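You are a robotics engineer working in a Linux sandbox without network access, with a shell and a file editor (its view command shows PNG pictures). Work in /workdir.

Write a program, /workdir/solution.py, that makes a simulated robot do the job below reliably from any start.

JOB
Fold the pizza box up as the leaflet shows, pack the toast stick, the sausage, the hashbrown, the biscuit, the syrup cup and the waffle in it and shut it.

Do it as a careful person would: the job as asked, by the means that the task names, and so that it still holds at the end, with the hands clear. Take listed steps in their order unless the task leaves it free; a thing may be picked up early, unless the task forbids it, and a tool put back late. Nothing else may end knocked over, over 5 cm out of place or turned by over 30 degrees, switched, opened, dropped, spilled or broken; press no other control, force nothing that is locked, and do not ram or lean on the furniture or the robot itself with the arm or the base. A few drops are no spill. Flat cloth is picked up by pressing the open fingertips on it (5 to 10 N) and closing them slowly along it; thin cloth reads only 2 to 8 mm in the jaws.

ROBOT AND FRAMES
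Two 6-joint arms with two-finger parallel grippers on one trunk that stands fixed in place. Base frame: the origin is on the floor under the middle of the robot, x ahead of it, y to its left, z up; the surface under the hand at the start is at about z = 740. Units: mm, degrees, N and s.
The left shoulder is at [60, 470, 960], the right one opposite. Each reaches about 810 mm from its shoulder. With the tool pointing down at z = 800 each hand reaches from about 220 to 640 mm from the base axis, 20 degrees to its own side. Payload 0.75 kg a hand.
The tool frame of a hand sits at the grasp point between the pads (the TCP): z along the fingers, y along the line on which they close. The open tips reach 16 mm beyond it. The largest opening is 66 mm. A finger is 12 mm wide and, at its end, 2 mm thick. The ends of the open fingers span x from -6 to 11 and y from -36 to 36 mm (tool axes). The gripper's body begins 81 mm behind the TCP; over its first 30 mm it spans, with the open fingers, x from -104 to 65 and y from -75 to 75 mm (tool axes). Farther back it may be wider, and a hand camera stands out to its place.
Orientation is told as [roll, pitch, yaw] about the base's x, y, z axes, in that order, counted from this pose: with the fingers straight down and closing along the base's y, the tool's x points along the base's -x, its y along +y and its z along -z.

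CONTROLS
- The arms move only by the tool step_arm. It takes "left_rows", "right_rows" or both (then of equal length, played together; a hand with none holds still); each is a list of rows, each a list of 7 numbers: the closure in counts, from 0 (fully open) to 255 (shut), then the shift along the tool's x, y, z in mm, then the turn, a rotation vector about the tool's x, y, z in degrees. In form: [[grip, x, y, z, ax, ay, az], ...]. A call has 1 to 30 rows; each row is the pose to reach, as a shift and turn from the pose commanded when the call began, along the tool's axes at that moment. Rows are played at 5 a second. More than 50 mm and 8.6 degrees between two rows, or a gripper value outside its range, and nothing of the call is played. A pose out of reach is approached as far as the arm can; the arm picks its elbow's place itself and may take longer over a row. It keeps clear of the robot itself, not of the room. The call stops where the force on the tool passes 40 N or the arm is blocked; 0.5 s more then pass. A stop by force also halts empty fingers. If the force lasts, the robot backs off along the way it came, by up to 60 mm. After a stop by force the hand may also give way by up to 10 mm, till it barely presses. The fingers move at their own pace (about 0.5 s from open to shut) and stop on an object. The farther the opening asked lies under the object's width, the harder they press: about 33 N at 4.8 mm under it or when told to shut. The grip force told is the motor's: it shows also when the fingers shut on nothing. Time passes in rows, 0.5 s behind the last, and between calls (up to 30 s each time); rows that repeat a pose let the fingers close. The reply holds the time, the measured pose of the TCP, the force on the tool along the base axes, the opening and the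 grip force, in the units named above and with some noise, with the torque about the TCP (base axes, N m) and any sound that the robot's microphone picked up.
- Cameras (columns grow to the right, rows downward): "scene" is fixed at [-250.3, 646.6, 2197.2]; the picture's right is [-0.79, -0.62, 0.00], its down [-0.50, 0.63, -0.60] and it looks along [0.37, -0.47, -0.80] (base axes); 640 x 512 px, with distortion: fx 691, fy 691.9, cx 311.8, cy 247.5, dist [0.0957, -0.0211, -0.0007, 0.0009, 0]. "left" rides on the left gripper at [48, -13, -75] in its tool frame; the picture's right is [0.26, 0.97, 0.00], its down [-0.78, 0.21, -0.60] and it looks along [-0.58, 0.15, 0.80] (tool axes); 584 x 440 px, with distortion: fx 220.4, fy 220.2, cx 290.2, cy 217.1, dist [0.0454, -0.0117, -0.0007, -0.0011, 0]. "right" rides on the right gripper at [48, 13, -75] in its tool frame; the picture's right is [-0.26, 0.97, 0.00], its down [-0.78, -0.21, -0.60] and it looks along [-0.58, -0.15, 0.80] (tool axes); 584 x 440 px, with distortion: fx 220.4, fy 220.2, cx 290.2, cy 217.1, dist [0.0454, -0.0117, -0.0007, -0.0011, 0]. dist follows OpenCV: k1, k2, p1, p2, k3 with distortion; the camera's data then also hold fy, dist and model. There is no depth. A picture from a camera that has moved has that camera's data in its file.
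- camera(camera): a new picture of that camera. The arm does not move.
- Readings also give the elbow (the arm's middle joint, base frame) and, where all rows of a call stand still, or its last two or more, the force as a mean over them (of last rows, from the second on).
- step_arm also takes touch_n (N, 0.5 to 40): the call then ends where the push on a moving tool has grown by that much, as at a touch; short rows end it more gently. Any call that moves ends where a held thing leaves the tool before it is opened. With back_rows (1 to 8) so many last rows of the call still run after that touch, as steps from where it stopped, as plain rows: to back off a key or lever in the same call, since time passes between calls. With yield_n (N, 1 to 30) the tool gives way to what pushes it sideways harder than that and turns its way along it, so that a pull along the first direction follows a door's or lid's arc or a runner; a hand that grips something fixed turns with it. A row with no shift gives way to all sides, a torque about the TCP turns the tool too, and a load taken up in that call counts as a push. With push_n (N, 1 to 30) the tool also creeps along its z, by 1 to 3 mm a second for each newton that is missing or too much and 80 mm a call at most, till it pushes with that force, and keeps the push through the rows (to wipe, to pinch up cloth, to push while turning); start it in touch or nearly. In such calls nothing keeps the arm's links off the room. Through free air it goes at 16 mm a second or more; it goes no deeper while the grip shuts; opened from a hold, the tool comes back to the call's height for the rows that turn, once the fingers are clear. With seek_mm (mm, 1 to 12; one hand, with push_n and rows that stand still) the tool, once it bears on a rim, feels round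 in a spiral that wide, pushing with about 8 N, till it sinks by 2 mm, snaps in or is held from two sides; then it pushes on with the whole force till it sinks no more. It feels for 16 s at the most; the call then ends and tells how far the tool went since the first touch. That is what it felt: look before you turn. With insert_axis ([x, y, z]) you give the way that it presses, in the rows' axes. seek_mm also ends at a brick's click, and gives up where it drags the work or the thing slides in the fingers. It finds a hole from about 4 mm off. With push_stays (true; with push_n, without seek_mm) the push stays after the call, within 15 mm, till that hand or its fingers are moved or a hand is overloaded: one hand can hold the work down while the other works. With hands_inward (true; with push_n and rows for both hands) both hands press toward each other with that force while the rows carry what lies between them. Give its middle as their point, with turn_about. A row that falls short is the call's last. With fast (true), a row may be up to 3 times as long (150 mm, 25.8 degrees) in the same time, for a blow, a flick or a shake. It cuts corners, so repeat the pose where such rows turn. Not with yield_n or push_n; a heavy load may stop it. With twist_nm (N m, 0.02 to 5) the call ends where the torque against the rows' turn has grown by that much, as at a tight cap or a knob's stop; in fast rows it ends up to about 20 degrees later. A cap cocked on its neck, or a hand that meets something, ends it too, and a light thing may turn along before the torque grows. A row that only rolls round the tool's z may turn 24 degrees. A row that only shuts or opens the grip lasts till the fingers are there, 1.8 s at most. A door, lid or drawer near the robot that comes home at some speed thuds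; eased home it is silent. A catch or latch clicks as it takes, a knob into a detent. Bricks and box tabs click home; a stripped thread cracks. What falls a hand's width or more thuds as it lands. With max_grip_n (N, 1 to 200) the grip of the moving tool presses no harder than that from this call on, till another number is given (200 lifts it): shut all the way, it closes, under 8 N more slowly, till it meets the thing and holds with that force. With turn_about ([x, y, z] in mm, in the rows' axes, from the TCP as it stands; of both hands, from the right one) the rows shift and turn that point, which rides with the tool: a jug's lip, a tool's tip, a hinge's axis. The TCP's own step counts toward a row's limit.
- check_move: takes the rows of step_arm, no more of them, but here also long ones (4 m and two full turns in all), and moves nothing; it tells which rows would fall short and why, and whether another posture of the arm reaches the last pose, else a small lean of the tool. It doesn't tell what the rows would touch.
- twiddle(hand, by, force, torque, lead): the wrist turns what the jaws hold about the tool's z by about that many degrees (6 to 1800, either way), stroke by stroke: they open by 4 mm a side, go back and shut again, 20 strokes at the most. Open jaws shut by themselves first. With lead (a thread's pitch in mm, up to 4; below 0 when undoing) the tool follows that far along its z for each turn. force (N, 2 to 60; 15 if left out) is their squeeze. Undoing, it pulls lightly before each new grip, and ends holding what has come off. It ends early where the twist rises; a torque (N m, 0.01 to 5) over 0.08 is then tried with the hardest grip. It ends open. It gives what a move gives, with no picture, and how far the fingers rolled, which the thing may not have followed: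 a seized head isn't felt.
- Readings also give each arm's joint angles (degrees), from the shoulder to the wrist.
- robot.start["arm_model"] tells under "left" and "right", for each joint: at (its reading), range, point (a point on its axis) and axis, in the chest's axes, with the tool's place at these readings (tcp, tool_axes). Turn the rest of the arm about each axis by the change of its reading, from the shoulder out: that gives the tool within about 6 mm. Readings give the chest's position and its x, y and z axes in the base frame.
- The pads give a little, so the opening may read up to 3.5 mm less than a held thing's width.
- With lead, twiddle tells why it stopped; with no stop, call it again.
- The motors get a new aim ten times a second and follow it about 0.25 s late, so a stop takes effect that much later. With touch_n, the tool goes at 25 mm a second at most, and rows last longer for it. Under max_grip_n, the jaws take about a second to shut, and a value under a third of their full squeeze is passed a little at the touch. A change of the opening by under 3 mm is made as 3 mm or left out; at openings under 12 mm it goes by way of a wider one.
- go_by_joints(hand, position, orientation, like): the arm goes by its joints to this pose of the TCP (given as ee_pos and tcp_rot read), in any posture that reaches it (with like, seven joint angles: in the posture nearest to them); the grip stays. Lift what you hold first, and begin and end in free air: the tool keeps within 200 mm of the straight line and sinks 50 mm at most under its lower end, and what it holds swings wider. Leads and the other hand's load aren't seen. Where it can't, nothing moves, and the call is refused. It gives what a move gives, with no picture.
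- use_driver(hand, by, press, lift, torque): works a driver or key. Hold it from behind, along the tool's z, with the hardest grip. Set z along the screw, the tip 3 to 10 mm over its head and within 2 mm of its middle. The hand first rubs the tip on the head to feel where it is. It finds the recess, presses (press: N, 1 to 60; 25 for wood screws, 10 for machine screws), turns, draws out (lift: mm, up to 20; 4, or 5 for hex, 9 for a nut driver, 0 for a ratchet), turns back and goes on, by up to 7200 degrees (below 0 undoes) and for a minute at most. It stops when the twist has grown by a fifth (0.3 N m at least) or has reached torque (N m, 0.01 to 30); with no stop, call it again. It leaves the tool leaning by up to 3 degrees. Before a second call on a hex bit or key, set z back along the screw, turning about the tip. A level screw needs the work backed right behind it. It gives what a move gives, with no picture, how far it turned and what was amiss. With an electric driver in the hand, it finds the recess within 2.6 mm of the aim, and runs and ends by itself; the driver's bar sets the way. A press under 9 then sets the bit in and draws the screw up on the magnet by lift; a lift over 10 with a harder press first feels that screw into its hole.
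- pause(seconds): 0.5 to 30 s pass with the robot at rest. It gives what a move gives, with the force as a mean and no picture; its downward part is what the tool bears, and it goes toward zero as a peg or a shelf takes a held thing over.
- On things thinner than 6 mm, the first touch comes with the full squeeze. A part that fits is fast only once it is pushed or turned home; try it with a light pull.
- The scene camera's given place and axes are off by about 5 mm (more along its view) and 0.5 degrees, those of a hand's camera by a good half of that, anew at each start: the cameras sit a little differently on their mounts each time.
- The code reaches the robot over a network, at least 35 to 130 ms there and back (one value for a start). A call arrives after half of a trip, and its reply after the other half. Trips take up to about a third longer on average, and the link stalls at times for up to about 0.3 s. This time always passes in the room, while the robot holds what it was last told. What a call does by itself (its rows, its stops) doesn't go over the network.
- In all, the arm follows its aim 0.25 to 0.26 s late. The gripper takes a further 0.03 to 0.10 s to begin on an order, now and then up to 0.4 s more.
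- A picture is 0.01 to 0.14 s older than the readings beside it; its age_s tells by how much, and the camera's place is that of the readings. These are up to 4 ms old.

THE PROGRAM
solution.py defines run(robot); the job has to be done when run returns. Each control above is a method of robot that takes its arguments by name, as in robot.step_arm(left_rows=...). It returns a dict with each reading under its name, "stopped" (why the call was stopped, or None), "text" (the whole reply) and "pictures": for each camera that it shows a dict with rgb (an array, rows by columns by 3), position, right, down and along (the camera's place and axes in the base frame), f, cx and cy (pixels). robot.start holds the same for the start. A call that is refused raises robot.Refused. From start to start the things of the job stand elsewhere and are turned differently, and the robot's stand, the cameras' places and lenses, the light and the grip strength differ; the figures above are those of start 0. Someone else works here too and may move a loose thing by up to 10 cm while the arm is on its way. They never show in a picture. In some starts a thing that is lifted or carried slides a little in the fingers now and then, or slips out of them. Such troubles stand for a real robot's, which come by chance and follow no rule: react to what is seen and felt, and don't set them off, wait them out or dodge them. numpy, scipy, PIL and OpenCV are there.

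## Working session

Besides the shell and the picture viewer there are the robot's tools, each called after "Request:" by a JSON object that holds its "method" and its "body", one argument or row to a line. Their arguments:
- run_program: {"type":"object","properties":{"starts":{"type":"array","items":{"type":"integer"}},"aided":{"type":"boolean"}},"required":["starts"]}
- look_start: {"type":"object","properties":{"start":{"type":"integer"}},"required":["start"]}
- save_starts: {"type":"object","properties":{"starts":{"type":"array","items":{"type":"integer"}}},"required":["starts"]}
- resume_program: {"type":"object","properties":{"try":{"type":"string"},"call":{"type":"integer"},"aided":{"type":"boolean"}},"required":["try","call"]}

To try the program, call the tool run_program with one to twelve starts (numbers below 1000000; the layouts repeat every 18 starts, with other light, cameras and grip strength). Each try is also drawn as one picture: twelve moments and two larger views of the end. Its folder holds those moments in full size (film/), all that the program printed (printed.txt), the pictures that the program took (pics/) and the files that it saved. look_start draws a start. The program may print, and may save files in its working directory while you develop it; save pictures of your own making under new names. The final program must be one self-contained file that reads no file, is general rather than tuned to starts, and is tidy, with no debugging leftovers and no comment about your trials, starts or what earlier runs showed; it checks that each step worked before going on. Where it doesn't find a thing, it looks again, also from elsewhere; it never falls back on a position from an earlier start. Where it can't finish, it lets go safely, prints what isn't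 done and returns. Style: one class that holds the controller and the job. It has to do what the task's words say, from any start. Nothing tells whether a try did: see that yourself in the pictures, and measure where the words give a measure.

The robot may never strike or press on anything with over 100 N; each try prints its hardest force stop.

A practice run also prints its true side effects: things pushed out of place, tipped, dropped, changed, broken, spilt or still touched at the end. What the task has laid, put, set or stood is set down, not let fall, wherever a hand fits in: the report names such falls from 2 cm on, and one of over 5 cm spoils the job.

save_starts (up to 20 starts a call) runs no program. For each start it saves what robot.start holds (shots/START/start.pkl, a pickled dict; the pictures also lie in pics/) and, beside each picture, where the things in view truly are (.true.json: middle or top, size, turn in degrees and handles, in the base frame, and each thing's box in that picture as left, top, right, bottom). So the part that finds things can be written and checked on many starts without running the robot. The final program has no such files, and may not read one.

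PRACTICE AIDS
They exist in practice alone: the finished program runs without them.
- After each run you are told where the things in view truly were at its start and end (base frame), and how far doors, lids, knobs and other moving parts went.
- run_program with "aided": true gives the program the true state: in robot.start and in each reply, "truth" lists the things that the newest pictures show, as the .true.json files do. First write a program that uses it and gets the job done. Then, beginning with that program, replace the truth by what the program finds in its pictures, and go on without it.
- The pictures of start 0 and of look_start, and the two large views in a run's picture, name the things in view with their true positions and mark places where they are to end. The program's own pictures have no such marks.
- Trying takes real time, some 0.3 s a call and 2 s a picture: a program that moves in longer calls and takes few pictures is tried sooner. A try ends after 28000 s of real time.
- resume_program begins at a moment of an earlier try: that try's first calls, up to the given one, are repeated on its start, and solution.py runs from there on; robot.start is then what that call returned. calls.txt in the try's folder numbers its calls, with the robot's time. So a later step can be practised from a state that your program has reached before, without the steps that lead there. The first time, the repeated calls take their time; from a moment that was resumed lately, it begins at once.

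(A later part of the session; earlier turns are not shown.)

```bash
cd /workdir; cat runs/007*/log.txt
```

```text
[4 4s] blank 0.9357764 361 [ 426.4 -212.5    7.7] [ 422. -227.    8.]
[5 7s] view tip [ -59.2 -199.8  127.8] err [ 0.8  0.2 -2.2] w 66.0 gf 0.1 F [-2.2  0.9  1.2] box ([422.0, -227.0, 741.0], -172.0, 0) 
[7 9s] view tip [-20.9 -78.5 130.1] err [-0.9  1.5  0.1] w 66.0 gf 0.0 F [-2.3 -0.5 -0.3] box ([422.0, -227.0, 741.0], -172.0, 0) 
[9 12s] view tip [-71.1  60.7 129. ] err [-1.1  0.7 -1. ] w 66.0 gf 0.0 F [ 3.2  2.  -0.8] box ([422.0, -227.0, 741.0], -172.0, 0) 
[11 15s] view tip [  0.2  -0.5 128.5] err [ 0.2 -0.5 -1.5] w 66.0 gf 0.1 F [-3.2 -1.2  0.3] box ([422.0, -227.0, 741.0], -172.0, 0) 
[14 21s] view tip [-100.    19.9   69.4] err [-0.  -0.1 -0.6] w 66.0 gf 0.0 F [ 3.1  1.7 -2.3] box ([422.0, -227.0, 741.0], -172.0, 0) 
[15 21s] obs 162 [ 0.6  0.3  0.  -3.1 -0.9 -0. ] [ 423.9 -228.2    7.5] [ 422. -227.    8.] [ 0.   0.1 -0.1 -0.1 -0.  -0. ]
[15 21s] obs 200 [ 0.8  0.1  0.1 -3.9 -0.7  0.7] [ 423.  -230.1    7.4] [ 422. -227.    8.] [-0.  -0.1  0.5 -0.1 -0.1 -0.1]
[15 21s] obs 145 [ 0.9  0.2 -0.1 -3.9 -0.2  0.9] [ 422.3 -229.8    7.4] [ 422. -227.    8.] [-0.2 -0.  -0.3 -0.2 -0.1 -0.1]
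[15 21s] obs 204 [ 0.9  0.2 -0.1 -3.8 -0.1  0.9] [ 422.2 -229.7    7.3] [ 422. -227.    8.] [-0.5  0.6  0.2  0.1  0.  -0. ]
[15 21s] obs 102 [ 0.9  0.2 -0.  -3.9 -0.1  1. ] [ 422.  -230.     7.3] [ 422. -227.    8.] [ 0.5 -0.1 -0.1 -0.1 -0.1 -0.1]
[15 21s] {'left': array([0., 0., 0.]), 'right': array([ 1. ,  1.1, -2.2])}
[15 21s] MARK cal call 15
[19 26s] above tip [-121.    -0.7   12.7] err [-0.  -0.7  0.5] w 66.0 gf 0.0 F [ 2.1  1.5 -2.1] box ([422.0, -227.0, 741.0], -172.0, 0) 
[20 26s] [ 421.8 -230.     7.3] [ 0.5 -0.2 -0.4 -0.2 -0.  -0.1]
[21 27s] above tip [-121.    -0.4   12.8] err [-0.1 -0.4  0.5] w 66.0 gf 0.0 F [ 1.8  1.4 -1.8] box ([422.0, -227.0, 741.0], -172.0, 0) 
[21 27s] MARK above call 21
[22 28s] press 0 tip [-122.3   -0.7    2.2] err [-1.3 -0.7  0.9] w 66.0 gf 0.0 F [-0.7 -0.4  4.9] box ([422.0, -227.0, 741.0], -172.0, 0) 
[23 29s] press 3 tip [-122.3   -0.7    2.1] err [-1.3 -0.7  0.8] w 66.0 gf 0.1 F [-0.6 -0.5 14. ] box ([422.0, -227.0, 741.0], -172.0, 0) 
[24 30s] press 6 tip [-122.2   -0.7    2. ] err [-1.3 -0.7  0.7] w 66.0 gf 0.1 F [ 0.1 -1.2 25.2] box ([422.0, -227.0, 741.0], -172.0, 0) 
[25 30s] press 9 tip [-122.4   -0.8    2. ] err [-1.4 -0.8  0.7] w 65.6 gf 0.1 F [-0.6  0.2 23. ] box ([422.0, -227.0, 741.0], -172.0, 0) 
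[27 32s] lean -2 w 63 tip [-120.5   -0.7    1.6] err [ 0.9 -0.7 -0.3] w 62.4 gf 0.2 F [-3.7 -2.3 18.9] box ([421.0, -227.0, 741.0], -172.0, 0) 
[28 33s] lean -2 w 60 tip [-119.3   -0.8    1.8] err [ 0.7 -0.8 -0.1] w 59.3 gf 0.6 F [-4.1 -3.3 19.4] box ([421.0, -227.0, 741.0], -172.0, 0) 
[29 34s] lean 1 w 57 tip [-118.9   -0.8    3.4] err [-0.4 -0.8 -0.1] w 59.2 gf 6.8 F [-5.7 -3.8 20.6] box ([421.0, -227.0, 741.0], -172.0, 0) near=3
[30 35s] lean 5 w 54 tip [-118.6   -1.     5.4] err [-1.7 -1.   0.1] w 58.7 gf 12.4 F [-6.7 -4.4 22. ] box ([421.0, -227.0, 741.0], -172.0, 0) near=8
[32 37s] lean 10 w 51 tip [-117.5   -0.7    7.2] err [-2.4 -0.7 -0.2] w 49.0 gf 0.1 F [-7.3 -4.1 21.8] box ([423.0, -227.0, 741.0], -173.0, 0) 
[33 38s] lean 15 w 48 tip [-116.5   -0.7    9.4] err [-3.3 -0.7  0.2] w 48.1 gf 0.1 F [-8.5 -4.4 24.8] box ([423.0, -227.0, 741.0], -173.0, 0) 
[34 38s] lean 15 w 42 tip [-113.5   -0.7    8.5] err [-3.2 -0.7  0. ] w 40.0 gf 0.1 F [-8.3 -2.2 21.7] box ([422.0, -227.0, 741.0], -173.0, 0) 
[36 39s] lean 10 w 30 tip [-109.    -0.7    5.9] err [-4.2 -0.7  0.3] w 28.4 gf 0.0 F [-3.2  0.5 14. ] box ([421.0, -227.0, 741.0], -172.0, 0) 
[37 40s] lean 0 w 15 tip [-104.2   -0.5    2.8] err [-6.7 -0.5 -0.2] w 14.3 gf 0.2 F [-4.6 -0.  16.5] box ([419.0, -227.0, 741.0], -172.0, 0) 
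[38 41s] lean 0 w 5 tip [-101.4   -0.9    2.6] err [-8.9 -0.9 -0.4] w 4.4 gf 0.7 F [-11.6  -4.5  26.6] box ([418.0, -227.0, 741.0], -172.0, 0) 
[39 41s] MARK pinched call 39
[39 41s] MARK end call 39
```

```bash
cd /workdir && ls && ls runs && cat mk.sh && cat src/a_head.py
```

```text
__pycache__
cam.py
ctl.py
exp
fit0.py
job.py
kin.py
mk.sh
pics
runs
shots
solution.py
src
start0
v
002_start0
003_start1
004_start1
005_start1
005_start16
006_start0
007_start5
#!/bin/bash
# usage: mk.sh experiment.py [resume mark file]
cd /workdir
R=None; [ -n "$2" ] && R="'/workdir/$2'"
{ cat src/[a-x]_*.py; echo; echo "RESUME = $R"; cat src/z_dev.py; echo; cat exp/$1; } > solution.py
python3 -m py_compile solution.py
[ -n "$2" ] && python3 -c "
import pickle;print('resume at call',pickle.load(open('$2','rb'))['calls'])"
date
"""Folds a flat pizza box blank, packs six foods into it and shuts it.

Units are mm, degrees and N. A hand's pose is that of its tip: the middle of the line
between the two fingertips. The box frame lies on the table under the middle of the box's
floor, with y toward the front wall, x toward the far side wall and z up.
"""
import cv2
import numpy as np
from scipy.ndimage import map_coordinates
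from scipy.spatial.transform import Rotation

X, Y, Z = np.eye(3)
HANDS = ("left", "right")
TABLE = 740.0

# The arms.
SHOULDER = {"left": np.array([60.0, 470.0, 960.0]), "right": np.array([60.0, -470.0, 960.0])}
MIRROR = {"left": np.array([-1, 1, 1, -1, 1, -1]), "right": np.ones(6)}
UPPER_ARM, FOREARM, HAND_LENGTH = np.array([60.0, 0.0, 300.0]), 300.0, 199.7
JOINT_LOW = np.array([-172, -100, 24, -170, -102, -170])
JOINT_HIGH = np.array([172, 67, 174, 170, 122, 170])
STIFFNESS = np.array([2.2, 2.2, 2.2, 0.6, 0.6, 0.3])  # N m per degree
TIP = np.array([3.0, 0.0, 16.0])
DOWN = np.diag([-1.0, 1.0, -1.0])
OPEN = 66.0

# The blank: for each panel its parent, a point and the axis of its crease, and its outline.
CARD = 3.0


def mirrored(half):
    return half + [(-x, y) for x, y in half[::-1]]


def blank_panels():
    panels = {
        "floor": (None, (0, 0), X, mirrored([(96.5, 101.5), (96.5, -101.5)])),
        "front": ("floor", (0, 101.5), X, mirrored([(97.8, 154.6), (97.8, 101.5)])),
        "top": ("front", (0, 154.6), X, mirrored([(92.5, 161.4), (96.5, 154.6)])),
        "inner": ("top", (0, 161.4), X, mirrored(
            [(36, 211.5), (37.5, 214.3), (68.5, 214.3), (70, 211.5), (92.5, 211.5), (92.5, 161.4)])),
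        "back": ("floor", (0, -101.5), -X, mirrored([(96.5, -101.5), (96.5, -157.2)])),
        "lid": ("back", (0, -157.2), -X, mirrored([(92, -157.2), (92, -346)])),
        "flap": ("lid", (0, -346), -X, mirrored([(87, -346), (75, -391)])),
    }
    for name, s in (("far", 1), ("near", -1)):
        parts = {
            name: ("floor", (96.5, 0), -s * Y, [(96.5, 98), (149.7, 98), (149.7, -98), (96.5, -98)]),
            name + " front ear": (name, (0, 98), X, [
                (99.7, 98), (99.7, 157), (138, 157), (148, 137.5), (148, 98)]),
            name + " back ear": (name, (0, -98), -X, [
                (148, -98), (148, -140), (138, -160.3), (99.7, -160.3), (99.7, -98)]),
            name + " wing": ("lid", (92, 0), -s * Y, [
                (92, -162), (104, -166), (120, -181.5), (136, -208), (136, -323), (92, -340.5)]),
        }
        for part, (parent, (x, y), axis, outline) in parts.items():
            panels[part] = (parent, (s * x, y), axis, [(s * a, b) for a, b in outline][::s])
    return panels


PANELS = blank_panels()
CREASES = [name for name in PANELS if name != "floor"]
SLOTS = [[(s * 35, 97.6), (s * 35, 92), (s * 71, 92), (s * 71, 97.6)][::s] for s in (1, -1)]

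# Where each quantity sits in the estimator's state.
JOINTS = {"left": slice(0, 6), "right": slice(6, 12)}
MOUNT = {"left": slice(12, 15), "right": slice(15, 18)}
SCENE, BOX, WOBBLE = slice(18, 24), slice(24, 27), slice(27, 33)
FOLD = {name: 33 + i for i, name in enumerate(CREASES)}
STATE_SIZE = 33 + len(CREASES)


class Failed(Exception):
    """A step of the job could not be done."""


def vec(*values):
    return np.array(values, float)


def unit(v):
    return v / (np.linalg.norm(v, axis=-1, keepdims=True) + 1e-12)


def turn(rotvec):
    """The rotation matrix of a rotation vector in degrees."""
    return cv2.Rodrigues(np.radians(np.asarray(rotvec, float)))[0]


def turn_of(matrix):
    return Rotation.from_matrix(matrix).as_rotvec(degrees=True)


def from_rpy(rpy):
    return Rotation.from_euler("xyz", rpy, degrees=True).as_matrix() @ DOWN


def to_rpy(matrix):
    return Rotation.from_matrix(matrix @ DOWN).as_euler("xyz", degrees=True)


def wrap(angle, period=360.0):
    return (angle + period / 2) % period - period / 2


def links(hand, q):
    """The elbow, the wrist, the tip, the tool's axes and the six joint axes."""
    q = q * MIRROR[hand]
    base = turn(Z * q[0])
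    fore = base @ turn(Y * (q[1] + q[2]))
    rolled = fore @ turn(Z * q[3])
    tool = rolled @ turn(Y * q[4]) @ turn(Z * q[5])
    elbow = SHOULDER[hand] + base @ turn(Y * q[1]) @ UPPER_ARM
    wrist = elbow + fore[:, 2] * FOREARM
    axes = np.array([Z, base[:, 1], base[:, 1], fore[:, 2], rolled[:, 1], tool[:, 2]])
    return elbow, wrist, wrist + tool @ (TIP + Z * HAND_LENGTH), tool, axes * MIRROR[hand][:, None]


def forward(hand, q):
    return links(hand, q)[2:4]


def inverse(hand, tip, tool, like=None):
    """Joint angles for a pose, the wrist's nearest to `like`; None beyond the arm's reach."""
    wrist = tip - tool @ (TIP + Z * HAND_LENGTH) - SHOULDER[hand]
    upper = np.linalg.norm(UPPER_ARM)
    cosine = (wrist @ wrist - upper ** 2 - FOREARM ** 2) / (2 * upper * FOREARM)
    if abs(cosine) > 1:
        return None
    bend = np.arccos(cosine)
    lean = (np.arctan2(np.hypot(*wrist[:2]), wrist[2])
            - np.arctan2(FOREARM * np.sin(bend), upper + FOREARM * cosine))
    crook = np.arctan2(UPPER_ARM[0], UPPER_ARM[2])
    arm = np.degrees([np.arctan2(wrist[1], wrist[0]), lean - crook, bend + crook])
    m = (turn(Z * arm[0]) @ turn(Y * (arm[1] + arm[2]))).T @ tool
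    roll, pitch, spin = np.degrees([np.arctan2(m[1, 2], m[0, 2]), np.arccos(np.clip(m[2, 2], -1, 1)),
                                    np.arctan2(m[2, 1], -m[2, 0])])
    ways = [np.r_[arm, roll, pitch, spin] * MIRROR[hand],
            np.r_[arm, wrap(roll + 180), -pitch, wrap(spin + 180)] * MIRROR[hand]]
    if like is None:
        return min(ways, key=lambda q: abs(q[3]))
    return min(ways, key=lambda q: np.abs(q - like)[3:].sum())


def within_limits(q, margin=0.0):
    return q is not None and bool(np.all(q > JOINT_LOW + margin) and np.all(q < JOINT_HIGH - margin))


def pixels(picture, points):
    """Where points, given in the camera's axes, lie in its picture."""
    depth = np.maximum(points[..., 2], 1e-3)
    x, y = points[..., 0] / depth, points[..., 1] / depth
    r = np.minimum(x * x + y * y, 4)
    k1, k2, p1, p2, k3 = picture["dist"]
    gain = 1 + r * (k1 + r * (k2 + r * k3))
    return np.stack([picture["f"] * (x * gain + 2 * p1 * x * y + p2 * (r + 2 * x * x)) + picture["cx"],
                     picture["fy"] * (y * gain + p1 * (r + 2 * y * y) + 2 * p2 * x * y) + picture["cy"]], -1)


def camera_axes(picture):
    return np.array([picture["right"], picture["down"], picture["along"]], float).T


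def sample(image, where):
    return map_coordinates(image, [where[..., 1], where[..., 0]], order=1, mode="nearest")


def panel_poses(state):
    """For each panel, the rotation and shift from the flat blank to the base frame."""
    x, y, yaw = state[BOX]
    poses = {"floor": (turn(Z * yaw), vec(x, y, TABLE))}
    for name in CREASES:
        parent, (px, py), axis, _ = PANELS[name]
        rotation, shift = poses[parent]
        pivot = vec(px, py, CARD / 2)
        folded = rotation @ turn(axis * state[FOLD[name]])
        poses[name] = (folded, shift + rotation @ pivot - folded @ pivot)
    return poses


def cut_edges():
    """Points along the blank's cut edges: panel, place, direction and outward normal."""
    names, places, ways = [], [], []
    outlines = [(name, PANELS[name][3]) for name in PANELS] + [("floor", slot) for slot in SLOTS]
    for name, outline in outlines:
        for a, b in zip(outline, outline[1:] + outline[:1]):
            a, b = vec(*a, 0), vec(*b, 0)
            length = np.linalg.norm(b - a)
            if length < 9:
                continue
            way = (b - a) / length
            for s in np.linspace(3, length - 3, int(length / 5) + 1):
                beyond = a + way * s + np.cross(Z, way) * 1.0
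                joined = any(cv2.pointPolygonTest(np.float32(other[3]), tuple(beyond[:2]), False) >= 0
                             for key, other in PANELS.items() if key != name)
                if not joined:
                    names.append(name)
                    places.append(a + way * s)
                    ways.append(way)
    return np.array(names), np.array(places), np.array(ways), np.cross(Z, ways)


EDGE_PANEL, EDGE_PLACE, EDGE_WAY, EDGE_OUT = cut_edges()
```

```bash
cd /workdir && cat src/b_motion.py && cat src/z_dev.py && cat exp/e1.py
```

```text
class PizzaBoxJob:
    """The arms' controller, the estimator of arms and box, and the job."""

    def __init__(self, robot):
        self.robot = robot
        self.reading = robot.start
        self.state = np.zeros(STATE_SIZE)
        spread = np.full(STATE_SIZE, 1e-3)
        for hand in HANDS:
            spread[JOINTS[hand]] = [0.7, 0.6, 0.6, 2.2, 2.2, 2.5]
            spread[MOUNT[hand]] = 0.35
        spread[SCENE] = [6, 6, 8, 0.5, 0.5, 0.5]
        self.covariance = np.diag(spread ** 2)
        self.camera_shift = {hand: np.zeros(3) for hand in HANDS}
        self.command = {}
        self.aim = {}
        self.trend = {hand: np.zeros(6) for hand in HANDS}
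        self.trim = {hand: np.zeros(6) for hand in HANDS}
        self.width = {hand: OPEN for hand in HANDS}
        self.force = {hand: np.zeros(3) for hand in HANDS}

    # ------------------------------------------------------------------ the arms

    def call(self, control, **arguments):
        reply = getattr(self.robot, control)(**arguments)
        if "left_ee_pos" in reply:
            self.reading = reply
        return reply

    def read_pose(self, hand):
        tool = from_rpy(self.reading[hand + "_tcp_rot"])
        return vec(*self.reading[hand + "_ee_pos"]) + tool @ TIP, tool

    def read_joints(self, hand):
        rough = np.delete(vec(*self.reading[hand + "_joint angles"]), 2)
        fine = inverse(hand, *self.read_pose(hand), like=rough)
        return rough if fine is None else fine

    def joints(self, hand):
        """The true joint angles, as far as they are known."""
        return self.read_joints(hand) + self.state[JOINTS[hand]]

    def pose(self, hand):
        return forward(hand, self.joints(hand))

    def anchor(self, hand):
        """Makes the commanded pose known by commanding the pose as it is read."""
        q = self.read_joints(hand)
        self.command[hand] = self.read_pose(hand)
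        self.aim[hand] = q + self.state[JOINTS[hand]]
        self.call("go_by_joints", hand=hand, position=list(self.reading[hand + "_ee_pos"]),
                  orientation=list(self.reading[hand + "_tcp_rot"]))

    def motor_pose(self, hand, q, force):
        """The pose to command so that the soft joints come to q and the tip exerts the force."""
        elbow, wrist, tip, _, axes = links(hand, q)
        reach = np.hypot(*(wrist - SHOULDER[hand])[:2])
        sag = vec(0, 0.0024 * reach, 0.37, 0, 0, 0)
        friction = vec(0.15, 0.15 + 0.0014 * reach, 0.48, 0.2, 0.27, 0.17)
        pivots = np.array([SHOULDER[hand]] * 2 + [elbow] + [wrist] * 3)
        torque = np.cross(axes, tip - pivots) @ force / 1000
        lead = friction * self.trend[hand] - sag + torque / STIFFNESS + self.trim[hand]
        return forward(hand, q - self.state[JOINTS[hand]] + lead)

    def play(self, tracks):
        """Plays, for each hand, a list of (joint angles, opening, force), one entry a row."""
        count = max(len(track) for track in tracks.values())
        poses = {}
        for hand, track in tracks.items():
            poses[hand] = []
            for q, width, force in track + track[-1:] * (count - len(track)):
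                step = q - self.aim[hand]
                self.trend[hand] = np.clip(self.trend[hand] + step / 0.1, -1, 1)
                self.aim[hand], self.width[hand], self.force[hand] = q, width, force
                poses[hand].append((*self.motor_pose(hand, q, force), width))
        last = {hand: (*self.command[hand], poses[hand][0][2]) for hand in tracks}
        rows = []
        for i in range(count):
            now = {hand: poses[hand][i] for hand in tracks}
            parts = 1 + int(max(max(np.linalg.norm(now[h][0] - last[h][0]) / 49,
                                    np.linalg.norm(turn_of(last[h][1].T @ now[h][1])) / 8.4) for h in tracks))
            for k in range(1, parts + 1):
                rows.append({h: (*self.between(last[h], now[h], k / parts), now[h][2]) for h in tracks})
            last = now
        while rows:
            batch, rows = rows[:30], rows[30:]
            while any(np.linalg.norm(turn_of(self.command[h][1].T @ row[h][1])) > 150
                      for h in tracks for row in batch):
                rows.insert(0, batch.pop())
            self.send(batch)

    def send(self, batch):
        arguments = {}
        for hand in batch[0]:
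            tip, tool = self.command[hand]
            arguments[hand + "_rows"] = [
                [float(np.clip(255 * (1 - width / OPEN), 0, 255)),
                 *map(float, (p - r @ TIP - tip + tool @ TIP) @ tool), *map(float, turn_of(tool.T @ r))]
                for p, r, width in (row[hand] for row in batch)]
        reply = self.call("step_arm", **arguments)
        for hand in batch[0]:
            self.command[hand] = batch[-1][hand][:2]
        if reply["stopped"] or "out of reach" in reply["text"]:
            for hand in batch[0]:
                self.anchor(hand)
            raise Failed("the arm stopped short: " + str(reply["stopped"] or reply["text"][-400:]))

    @staticmethod
    def between(a, b, share):
        return a[0] + (b[0] - a[0]) * share, a[1] @ turn(turn_of(a[1].T @ b[1]) * share)

    def track(self, hand, waypoints, speed):
        """Rows along straight lines through waypoints: (tip, tool[, opening[, force]])."""
        q, width, force = self.aim[hand], self.width[hand], self.force[hand]
        here = forward(hand, q)
        rows = []
        for tip, tool, *rest in waypoints:
            new_width = rest[0] if rest and rest[0] is not None else width
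            new_force = rest[1] if len(rest) > 1 else np.zeros(3)
            count = max(1, int(np.ceil(max(np.linalg.norm(tip - here[0]) / speed,
                                           np.linalg.norm(turn_of(here[1].T @ tool)) / 7.5))))
            for k in range(1, count + 1):
                q = inverse(hand, *self.between(here, (tip, tool), k / count), like=q)
                if not within_limits(q):
                    raise Failed(f"the {hand} hand can't reach {np.round(tip)}")
                rows.append((q, width + (new_width - width) * k / count, force + (new_force - force) * k / count))
            here, width, force = (tip, tool), new_width, new_force
        return rows

    def move(self, hand, *waypoints, speed=35.0):
        self.play({hand: self.track(hand, waypoints, speed)})

    def settle(self, hand, tolerance=1.2, tries=4):
        """In free air, trims the command till the tip rests where it was aimed."""
        for _ in range(tries):
            if np.linalg.norm(self.pose(hand)[0] - forward(hand, self.aim[hand])[0]) < tolerance:
                break
            error = self.aim[hand] - self.joints(hand)
            away = np.abs(error) > [0.05, 0.07, 0.08, 0.2, 0.15, 0.3]
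            onward = away & (np.sign(error) * self.trend[hand] > 0.9)
            self.trim[hand] += np.clip(error, -1, 1) * np.where(onward, 0.9, 0.4 * away)
            self.trend[hand] = np.where(away, np.sign(error), self.trend[hand])
            self.play({hand: [(self.aim[hand], self.width[hand], self.force[hand])]})

    def grip(self, hand, width, rows=3):
        self.play({hand: [(self.aim[hand], width, self.force[hand])] * rows})


import pickle, traceback, time
np.set_printoptions(suppress=True, precision=1, linewidth=220)
NAMES = {"pizza box front wall": "front", "pizza box wall top": "top", "pizza box inner wall": "inner",
         "pizza box back wall": "back", "pizza box lid": "lid", "pizza box lid flap": "flap"}
for a_, b_ in (("left", "far"), ("right", "near")):
    NAMES.update({f"pizza box {a_} side": b_, f"pizza box {a_} front ear": b_ + " front ear",
                  f"pizza box {a_} back ear": b_ + " back ear", f"pizza box {a_} lid wing": b_ + " wing"})
SHORT = {n: "".join(w[0] for w in n.split()).upper() if " " in n else n for n in CREASES}


def overlay(job, picture, path):
    im = picture["rgb"].copy()
    k = 2
    im = cv2.resize(im, None, fx=k, fy=k, interpolation=cv2.INTER_CUBIC)
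    eye, axes = job.camera_pose(picture)
    pts = job.edge_points(job.state, EDGE_PLACE + Z * 1.5)
    ah = (pts - eye) @ axes
    ok = (np.hypot(ah[:, 0], ah[:, 1]) < 1.9 * ah[:, 2]) & ~job.hidden(eye, pts)
    for u in job.project(picture, pts)[ok]:
        if np.abs(u).max() < 2000:
            cv2.circle(im, tuple(np.round((u + .5) * k - .5).astype(int)), 1, (255, 0, 0), -1)
    cv2.imwrite(path, im[..., ::-1])


class Dev(PizzaBoxJob):
    def __init__(self, robot, resume=None):
        super().__init__(robot)
        self.calls, self.truth, self.shots = 0, {}, 0
        if resume:
            self.__dict__.update(pickle.load(open(resume, "rb")))
            self.reading = robot.start if "left_ee_pos" in robot.start else self.reading
        self.robot = robot
        self.take_truth(robot.start)
        self.logfile = open("log.txt", "w", buffering=1)

    def take_truth(self, reply):
        for t in reply.get("truth", []):
            self.truth[t["name"]] = dict(t, call=self.calls)

    def log(self, *a):
        print(f"[{self.calls} {self.reading['time_s']:.0f}s]", *a, file=self.logfile)

    def call(self, control, **arguments):
        reply = super().call(control, **arguments)
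        self.calls += 1
        self.take_truth(reply)
        extra = [l for l in reply["text"].split("\n") if not l.startswith(("left", "right", "chest", "time", "taken"))]
        if extra:
            self.log("NOTE", extra)
        return reply

    def shoot(self, name):
        picture = super().shoot(name)
        self.shots += 1
        pickle.dump((picture, self.state.copy(), self.covariance.copy(), self.camera_shift, dict(self.truth), self.calls),
                    open(f"shot{self.calls:04d}.pkl", "wb"))
        return picture

    def mark(self, name):
        d = {k: v for k, v in self.__dict__.items() if k not in ("robot", "logfile")}
        pickle.dump(d, open(f"mark_{name}.pkl", "wb"))
        self.log("MARK", name, "call", self.calls)

    def angles(self):
        return {NAMES[n]: t["now"] for n, t in self.truth.items() if n in NAMES and t["call"] == self.calls}

    def true_box(self):
        t = self.truth["pizza box"]
        return vec(*t["centre"][:2], wrap(t["yaw"] - 180))

    def tell(self, label, hand="right"):
        p, r = self.pose(hand)
        t = self.truth.get("pizza box")
        self.log(label, "tip", self.local(p), "err", self.local(p) - self.local(forward(hand, self.aim[hand])[0]),
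                 "w", self.reading[hand + "_width"], "gf", self.reading[hand + "_gripper_force"],
                 "F", vec(*self.reading[hand + "_contact_force"]) @ turn(Z * self.state[BOX][2]),
                 "box", t and (t["centre"], t["yaw"], t["tilt"]),
                 " ".join(f"{SHORT[n]}={a:.0f}" for n, a in self.angles().items() if abs(a) > 0.7))

    def snap(self, camera, name=None):
        picture = self.shoot(camera)
        keep = self.state.copy()
        for n, a in self.angles().items():
            self.state[FOLD[n]] = a
        overlay(self, picture, f"ov_{self.calls:04d}_{name or camera}.png")
        self.state = keep
        return picture


def run(robot):
    job = Dev(robot, RESUME)
    try:
        experiment(job)
    except Exception:
        job.log(traceback.format_exc())
        print(traceback.format_exc()[-600:])
    job.mark("end")
def startup(j):
    for h in HANDS:
        j.anchor(h)
    j.play({"left": j.track("left", [(vec(260, 330, 980), from_rpy([0, 0, -20]))], 45),
            "right": j.track("right", [(vec(260, -640, 980), from_rpy([0, 0, 0]))], 45)})
    p = j.shoot("scene")
    j.log("blank", j.find_blank(p), j.observe(p).sum(), j.state[BOX], j.true_box())
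    pics = []
    for (x, y, z), along, yaw in (((-60, -200, 130), (0, 0, -1), 10), ((-20, -80, 130), (0, -.3, -1), 80), ((-70, 60, 130), (.3, 0, -1), 0),
                                  ((0, 0, 130), (0, .3, -1), -70), ((-100, 20, 70), (0, 0, -1), 90)):
        j.move("right", (j.at(x, y, z), j.tool(along, turn(Z * yaw) @ Y)), speed=45)
        j.tell("view")
        pics.append(j.shoot("right"))
    j.sight_fingers(pics)
    for p in pics:
        j.log("obs", j.observe(p).sum(), j.state[JOINTS["right"]], j.state[BOX], j.true_box(), j.state[WOBBLE])
    j.log(j.camera_shift)
    j.mark("cal")


def experiment(j):
    startup(j)
    h = "right"
    def pose(xa, za, lean, w, y=0):
        """finger A's tip (inner) at xa; lean>0 raises finger B"""
        a = np.radians(lean)
        toward_b = vec(-np.cos(a), 0, np.sin(a))
        along = vec(-np.sin(a), 0, -np.cos(a))
        return j.at(*(vec(xa, y, za) + toward_b * w / 2)), j.tool(along, -X), w
    j.move(h, pose(-88, 14, -3, 66)); j.settle(h); j.tell("above")
    j.observe(j.snap(h)); j.log(j.state[BOX], j.state[WOBBLE])
    j.move(h, pose(-88, 14, -3, 66)); j.settle(h); j.tell("above")
    j.mark("above")
    for f in (0, 3, 6, 9):
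        j.move(h, (*pose(-88, 3, -3, 66), -Z * f), speed=6); j.tell(f"press {f}")
    j.snap(h)
    F = -Z * 8
    for lean, w in ((-2, 63), (-2, 60), (1, 57), (5, 54), (10, 51), (15, 48), (15, 42), (10, 30), (0, 15), (0, 5)):
        j.move(h, (*pose(-90, 3, lean, w), F), speed=6); j.tell(f"lean {lean} w {w}")
        if w in (54, 42): j.snap(h)
    j.snap(h)
    j.mark("pinched")
```

```bash
cd /workdir && cat src/c_vision.py
```

```text
    # ------------------------------------------------------------------ seeing

    def shoot(self, name):
        """A new picture, with the joint angles and the mount of the camera that took it."""
        picture = dict(self.call("camera", camera=name)["pictures"][name], name=name)
        if name in HANDS:
            tip, tool = self.read_pose(name)
            picture["joints"] = self.read_joints(name)
            picture["mount"] = ((picture["position"] - tip) @ tool, tool.T @ camera_axes(picture))
            picture["opening"] = self.reading[name + "_width"]
        return picture

    def camera_pose(self, picture, state=None):
        """The camera's true place and axes."""
        state = self.state if state is None else state
        name = picture["name"]
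        if name == "scene":
            return picture["position"] + state[SCENE][:3], turn(state[SCENE][3:]) @ camera_axes(picture)
        tip, tool = forward(name, picture["joints"] + state[JOINTS[name]])
        tool = turn(state[WOBBLE][3:]) @ tool @ turn(state[MOUNT[name]])
        place, axes = picture["mount"]
        return tip + state[WOBBLE][:3] + tool @ (place + self.camera_shift[name]), tool @ axes

    def project(self, picture, points, state=None):
        place, axes = self.camera_pose(picture, state)
        return pixels(picture, (points - place) @ axes)

    def sight_fingers(self, pictures):
        """Finds how a hand's camera sits, from the edges of the open fingers in its pictures."""
        lines = []
        for s in (-1, 1):
            lines += [((2.5, 33 * s, 0), (-3.5, 33 * s, 0), Z), ((-5.6, 33 * s, -4.7), (-9.6, 33 * s, -57.7), -X),
                      ((6.05, 37.6 * s, -4.7), (10.9, 46.9 * s, -27.7), Y * s)]
        points = np.concatenate([np.linspace(a, b, 8) for a, b, _ in lines])
        ways = np.repeat([unit(vec(*b) - vec(*a)) for a, b, _ in lines], 8, 0)
        outs = np.repeat([out for _, _, out in lines], 8, 0)
        first = pictures[0]
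        red = np.mean([cv2.GaussianBlur(p["rgb"][..., 0].astype(np.float32), (0, 0), 0.7) for p in pictures], 0)
        place, axes = first["mount"]
        shift = vec(0, 0, -1.7)

        def seen(offset, at=points):
            return pixels(first, (at - place - offset) @ axes)

        for span in (18, 10, 5, 3):
            spot = seen(shift)
            normal = unit(seen(shift, points + ways) - spot)[:, ::-1] * [-1, 1]
            normal *= np.sign(((seen(shift, points + outs) - spot) * normal).sum(1))[:, None]
            steps = np.arange(-span - 2, span + 2.01, 0.25)
            line = sample(red, spot[:, None] + steps[:, None] * normal[:, None])
            rise = (line[:, 12:-4] - line[:, 4:-12]) / (line[:, :-16] + 30)
            found = rise.max(1) > 0.25
            target = spot + steps[8:-8][rise.argmax(1), None] * normal
            for _ in range(5):
                miss = ((target - seen(shift)) * normal).sum(1)
                slope = np.stack([((seen(shift + d) - seen(shift)) * normal).sum(1) for d in np.eye(3)], 1)
                weight = found / (1 + (miss / max(0.5, span / 5)) ** 2)
                shift = shift + np.linalg.solve(slope.T @ (slope * weight[:, None]) + np.eye(3) / 50,
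                                                slope.T @ (weight * miss) - shift / 50)
        self.camera_shift[first["name"]] = shift

    def top_view(self, picture, height, corner, size, scale):
        """The picture as seen from straight above at that height; rows run along x, columns along y."""
        x, y = np.meshgrid(*(corner[i] + np.arange(0, size[i], scale) for i in (0, 1)), indexing="ij")
        place, axes = self.camera_pose(picture)
        points = (np.stack([x, y, np.full_like(x, height)], -1) - place) @ axes
        spot = pixels(picture, points).astype(np.float32)
        spot[np.hypot(points[..., 0], points[..., 1]) > 1.8 * points[..., 2]] = -9
        return cv2.remap(picture["rgb"], spot[..., 0], spot[..., 1], cv2.INTER_LINEAR)

    def find_blank(self, picture):
        """Finds the flat blank anywhere on the table; tells how well it matches, from 0 to 1."""
        corner, scale, half = vec(-250, -1150), 5.0, 72
        view = self.top_view(picture, TABLE + CARD, corner, (1400, 2100), scale).astype(np.float32)
        warmth = np.log((view[..., 0] + 8) / (view[..., 2] + 8))
        card = ((warmth < 0.42) & (view[..., 2] > 85)).astype(np.float32)
        wood = ((warmth > 0.55) & (view[..., 0] > 60)).astype(np.float32)
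        middle = vec(0, -90, 0)
        best = (-1,)
        for yaw in range(-180, 180, 3):
            shape = np.zeros((2 * half + 1,) * 2, np.uint8)
            for *_, outline in PANELS.values():
                points = (np.c_[outline, np.zeros(len(outline))] - middle) @ turn(Z * yaw).T / scale + half
                cv2.fillPoly(shape, [np.round(points[:, 1::-1]).astype(np.int32)], 1)
            rim = cv2.dilate(shape, np.ones((7, 7))) - shape
            score = cv2.matchTemplate(card - wood, np.float32(shape / shape.sum() - 0.5 * rim / rim.sum()),
                                      cv2.TM_CCORR) / 1.5
            row, column = np.unravel_index(score.argmax(), score.shape)
            best = max(best, (score.max(), yaw, row, column))
        score, yaw, row, column = best
        self.state[BOX] = [*(corner + (vec(row, column) + half) * scale - (turn(Z * yaw) @ middle)[:2]), yaw]
        self.forget(BOX, [15, 15, 3])
        return score

    def forget(self, where, spread):
        """Widens the doubt about a part of the state."""
        index = np.atleast_1d(np.arange(STATE_SIZE)[where])
        self.covariance[index, index] += np.square(spread)

    def edge_points(self, state, local):
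        poses = panel_poses(state)
        points = np.zeros_like(local)
        for name, (rotation, shift) in poses.items():
            mine = EDGE_PANEL == name
            points[mine] = local[mine] @ rotation.T + shift
        return points

    def hidden(self, eye, points):
        """Which of the box's edge points lie behind another of its panels."""
        covered = np.zeros(len(points), bool)
        for name, (rotation, shift) in panel_poses(self.state).items():
            a, b = (eye - shift) @ rotation - Z * CARD / 2, (points - shift) @ rotation - Z * CARD / 2
            crosses = (a[2] * b[:, 2] < 0) & (np.abs(b[:, 2]) > CARD / 2 + 0.5) & (EDGE_PANEL != name)
            outline = np.float32(PANELS[name][3])
            for i in np.flatnonzero(crosses & ~covered):
                hit = a + (b[i] - a) * a[2] / (a[2] - b[i, 2])
                covered[i] = cv2.pointPolygonTest(outline, (hit[0], hit[1]), True) > -3
        return covered

    def observe(self, picture, panels=tuple(PANELS)):
        """Corrects the state by the cut edges of these panels; returns the points that fit."""
        self.state[WOBBLE] = 0
        self.covariance[WOBBLE, :] = self.covariance[:, WOBBLE] = 0
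        self.forget(WOBBLE, [0.7, 0.7, 0.7, 0.2, 0.2, 0.2])
        rgb = cv2.GaussianBlur(picture["rgb"].astype(np.float32), (0, 0), 0.7)
        blue, warmth = rgb[..., 2], np.log((rgb[..., 0] + 8) / (rgb[..., 2] + 8))
        prior, trust = self.state.copy(), np.linalg.inv(self.covariance)
        posterior = self.covariance
        for limit in (30, 20, 12, 8, 5, 3, 3):
            eye, axes = self.camera_pose(picture)
            floor = self.edge_points(self.state, EDGE_PLACE)
            up = self.edge_points(self.state, EDGE_PLACE + Z) - floor
            local = EDGE_PLACE + np.outer(((eye - floor) * up).sum(1) > 0, Z * CARD)

            def seen(state, at=local):
                return self.project(picture, self.edge_points(state, at), state)

            spot = seen(self.state)
            normal = unit(seen(self.state, local + EDGE_WAY) - spot)[:, ::-1] * [-1, 1]
            normal *= np.sign(((seen(self.state, local + EDGE_OUT) - spot) * normal).sum(1))[:, None]
            slope = np.stack([((seen(self.state + d) - spot) * normal).sum(1) / 0.01
                              for d in np.eye(STATE_SIZE) * 0.01], 1)
            points = self.edge_points(self.state, local)
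            ahead = (points - eye) @ axes
            usable = (np.isin(EDGE_PANEL, panels) & (np.hypot(ahead[:, 0], ahead[:, 1]) < 1.9 * ahead[:, 2])
                      & np.all((spot > 4) & (spot < vec(*blue.shape[::-1]) - 5), 1) & ~self.hidden(eye, points))
            doubt = np.sqrt(np.einsum("ij,jk,ik->i", slope, self.covariance, slope))
            span = np.minimum(limit, 3 + 3 * doubt)[:, None]
            steps = np.arange(-limit - 4, limit + 4.01, 0.5)
            where = spot[:, None] + steps[:, None] * normal[:, None]
            b, w = sample(blue, where), sample(warmth, where)
            steps = steps[8:-8]
            fall = b[:, 6:-10] - b[:, 10:-6]
            card_to_wood = (w[:, 2:-14] < 0.42) & (b[:, 2:-14] > 55) & (np.maximum(w[:, 13:-3], w[:, 16:]) > w[:, 2:-14] + 0.25)
            score = fall * card_to_wood * (np.abs(steps) <= span) * (1 - 0.3 * (steps / span) ** 2)
            k, i = score[:, 1:-1].argmax(1) + 1, np.arange(len(spot))
            before, peak, after = fall[i, k - 1], fall[i, k], fall[i, k + 1]
            usable &= (score[i, k] > 12) & (peak >= before) & (peak >= after)
            miss = steps[k] + 0.25 * (before - after) / np.minimum(before - 2 * peak + after, -1e-6)
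            step = np.zeros(STATE_SIZE)
            for round_ in range(6):
                noise = max(0.5, limit / (3 + 1.5 * round_))
                weight = usable * 0.2 / noise ** 2 / (1 + ((miss - slope @ step) / noise) ** 2) ** 2
                posterior = np.linalg.inv(slope.T @ (slope * weight[:, None]) + trust)
                step = posterior @ (slope.T @ (weight * miss) - trust @ (self.state - prior))
            self.state = self.state + step
        self.covariance = (posterior + posterior.T) / 2
        return usable & (np.abs(miss - slope @ step) < 1.2)

    # ------------------------------------------------------------------ the box's frame

    def at(self, x, y, z):
        """A point of the box's frame in the base frame."""
        return turn(Z * self.state[BOX][2]) @ vec(x, y, z) + vec(*self.state[BOX][:2], TABLE)

    def way(self, x, y, z):
        return turn(Z * self.state[BOX][2]) @ vec(x, y, z)

    def local(self, point):
        return (point - self.at(0, 0, 0)) @ turn(Z * self.state[BOX][2])

    def tool(self, along, closing):
        """Tool axes with the fingers along one direction of the box's frame, closing along another."""
        z = unit(self.way(*along))
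        x = unit(np.cross(self.way(*closing), z))
        return np.array([x, np.cross(z, x), z]).T
```

```bash
cd /workdir && ls runs/007_start5 runs/007_start5/film; cat runs/007_start5/log.txt | cut -c1-260; cat runs/007_start5/calls.txt | cut -c1-150 | head -50
```

```text
runs/007_start5:
calls.txt
film
film.png
log.txt
mark_above.pkl
mark_cal.pkl
mark_end.pkl
mark_pinched.pkl
ov_0020_right.png
ov_0026_right.png
ov_0031_right.png
ov_0035_right.png
ov_0039_right.png
pics
printed.txt
shot0004.pkl
shot0006.pkl
shot0008.pkl
shot0010.pkl
shot0012.pkl
shot0015.pkl
shot0020.pkl
shot0026.pkl
shot0031.pkl
shot0035.pkl
shot0039.pkl
solution.py

runs/007_start5/film:
00_0s.png
01_4s.png
02_4s.png
03_9s.png
04_15s.png
05_21s.png
06_21s.png
07_27s.png
08_33s.png
09_38s.png
10_38s.png
11_41s.png
[4 4s] blank 0.9357764 361 [ 426.4 -212.5    7.7] [ 422. -227.    8.]
[5 7s] view tip [ -59.2 -199.8  127.8] err [ 0.8  0.2 -2.2] w 66.0 gf 0.1 F [-2.2  0.9  1.2] box ([422.0, -227.0, 741.0], -172.0, 0) 
[7 9s] view tip [-20.9 -78.5 130.1] err [-0.9  1.5  0.1] w 66.0 gf 0.0 F [-2.3 -0.5 -0.3] box ([422.0, -227.0, 741.0], -172.0, 0) 
[9 12s] view tip [-71.1  60.7 129. ] err [-1.1  0.7 -1. ] w 66.0 gf 0.0 F [ 3.2  2.  -0.8] box ([422.0, -227.0, 741.0], -172.0, 0) 
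[11 15s] view tip [  0.2  -0.5 128.5] err [ 0.2 -0.5 -1.5] w 66.0 gf 0.1 F [-3.2 -1.2  0.3] box ([422.0, -227.0, 741.0], -172.0, 0) 
[14 21s] view tip [-100.    19.9   69.4] err [-0.  -0.1 -0.6] w 66.0 gf 0.0 F [ 3.1  1.7 -2.3] box ([422.0, -227.0, 741.0], -172.0, 0) 
[15 21s] obs 162 [ 0.6  0.3  0.  -3.1 -0.9 -0. ] [ 423.9 -228.2    7.5] [ 422. -227.    8.] [ 0.   0.1 -0.1 -0.1 -0.  -0. ]
[15 21s] obs 200 [ 0.8  0.1  0.1 -3.9 -0.7  0.7] [ 423.  -230.1    7.4] [ 422. -227.    8.] [-0.  -0.1  0.5 -0.1 -0.1 -0.1]
[15 21s] obs 145 [ 0.9  0.2 -0.1 -3.9 -0.2  0.9] [ 422.3 -229.8    7.4] [ 422. -227.    8.] [-0.2 -0.  -0.3 -0.2 -0.1 -0.1]
[15 21s] obs 204 [ 0.9  0.2 -0.1 -3.8 -0.1  0.9] [ 422.2 -229.7    7.3] [ 422. -227.    8.] [-0.5  0.6  0.2  0.1  0.  -0. ]
[15 21s] obs 102 [ 0.9  0.2 -0.  -3.9 -0.1  1. ] [ 422.  -230.     7.3] [ 422. -227.    8.] [ 0.5 -0.1 -0.1 -0.1 -0.1 -0.1]
[15 21s] {'left': array([0., 0., 0.]), 'right': array([ 1. ,  1.1, -2.2])}
[15 21s] MARK cal call 15
[19 26s] above tip [-121.    -0.7   12.7] err [-0.  -0.7  0.5] w 66.0 gf 0.0 F [ 2.1  1.5 -2.1] box ([422.0, -227.0, 741.0], -172.0, 0) 
[20 26s] [ 421.8 -230.     7.3] [ 0.5 -0.2 -0.4 -0.2 -0.  -0.1]
[21 27s] above tip [-121.    -0.4   12.8] err [-0.1 -0.4  0.5] w 66.0 gf 0.0 F [ 1.8  1.4 -1.8] box ([422.0, -227.0, 741.0], -172.0, 0) 
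[21 27s] MARK above call 21
[22 28s] press 0 tip [-122.3   -0.7    2.2] err [-1.3 -0.7  0.9] w 66.0 gf 0.0 F [-0.7 -0.4  4.9] box ([422.0, -227.0, 741.0], -172.0, 0) 
[23 29s] press 3 tip [-122.3   -0.7    2.1] err [-1.3 -0.7  0.8] w 66.0 gf 0.1 F [-0.6 -0.5 14. ] box ([422.0, -227.0, 741.0], -172.0, 0) 
[24 30s] press 6 tip [-122.2   -0.7    2. ] err [-1.3 -0.7  0.7] w 66.0 gf 0.1 F [ 0.1 -1.2 25.2] box ([422.0, -227.0, 741.0], -172.0, 0) 
[25 30s] press 9 tip [-122.4   -0.8    2. ] err [-1.4 -0.8  0.7] w 65.6 gf 0.1 F [-0.6  0.2 23. ] box ([422.0, -227.0, 741.0], -172.0, 0) 
[27 32s] lean -2 w 63 tip [-120.5   -0.7    1.6] err [ 0.9 -0.7 -0.3] w 62.4 gf 0.2 F [-3.7 -2.3 18.9] box ([421.0, -227.0, 741.0], -172.0, 0) 
[28 33s] lean -2 w 60 tip [-119.3   -0.8    1.8] err [ 0.7 -0.8 -0.1] w 59.3 gf 0.6 F [-4.1 -3.3 19.4] box ([421.0, -227.0, 741.0], -172.0, 0) 
[29 34s] lean 1 w 57 tip [-118.9   -0.8    3.4] err [-0.4 -0.8 -0.1] w 59.2 gf 6.8 F [-5.7 -3.8 20.6] box ([421.0, -227.0, 741.0], -172.0, 0) near=3
[30 35s] lean 5 w 54 tip [-118.6   -1.     5.4] err [-1.7 -1.   0.1] w 58.7 gf 12.4 F [-6.7 -4.4 22. ] box ([421.0, -227.0, 741.0], -172.0, 0) near=8
[32 37s] lean 10 w 51 tip [-117.5   -0.7    7.2] err [-2.4 -0.7 -0.2] w 49.0 gf 0.1 F [-7.3 -4.1 21.8] box ([423.0, -227.0, 741.0], -173.0, 0) 
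[33 38s] lean 15 w 48 tip [-116.5   -0.7    9.4] err [-3.3 -0.7  0.2] w 48.1 gf 0.1 F [-8.5 -4.4 24.8] box ([423.0, -227.0, 741.0], -173.0, 0) 
[34 38s] lean 15 w 42 tip [-113.5   -0.7    8.5] err [-3.2 -0.7  0. ] w 40.0 gf 0.1 F [-8.3 -2.2 21.7] box ([422.0, -227.0, 741.0], -173.0, 0) 
[36 39s] lean 10 w 30 tip [-109.    -0.7    5.9] err [-4.2 -0.7  0.3] w 28.4 gf 0.0 F [-3.2  0.5 14. ] box ([421.0, -227.0, 741.0], -172.0, 0) 
[37 40s] lean 0 w 15 tip [-104.2   -0.5    2.8] err [-6.7 -0.5 -0.2] w 14.3 gf 0.2 F [-4.6 -0.  16.5] box ([419.0, -227.0, 741.0], -172.0, 0) 
[38 41s] lean 0 w 5 tip [-101.4   -0.9    2.6] err [-8.9 -0.9 -0.4] w 4.4 gf 0.7 F [-11.6  -4.5  26.6] box ([418.0, -227.0, 741.0], -172.0, 0) 
[39 41s] MARK pinched call 39
[39 41s] MARK end call 39
1 0.8 s go_by_joints
2 1.6 s go_by_joints
3 4.2 s step_arm
4 4.3 s camera
5 6.7 s step_arm
6 6.8 s camera
7 9.4 s step_arm
8 9.5 s camera
9 12.5 s step_arm
10 12.6 s camera
11 15.4 s step_arm
12 15.5 s camera
13 20.1 s step_arm
14 21.1 s step_arm
15 21.2 s camera
16 23.5 s step_arm
17 24.3 s step_arm
18 25.1 s step_arm
19 25.9 s step_arm
20 26.0 s camera
21 27.1 s step_arm
22 28.1 s step_arm
23 28.9 s step_arm
24 29.6 s step_arm
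25 30.4 s step_arm
26 30.5 s camera
27 31.9 s step_arm
28 32.7 s step_arm
29 34.0 s step_arm
30 35.3 s step_arm
31 35.4 s camera
32 36.7 s step_arm
33 37.5 s step_arm
34 38.3 s step_arm
35 38.4 s camera
36 39.4 s step_arm
37 40.4 s step_arm
38 41.2 s step_arm
39 41.3 s camera
```

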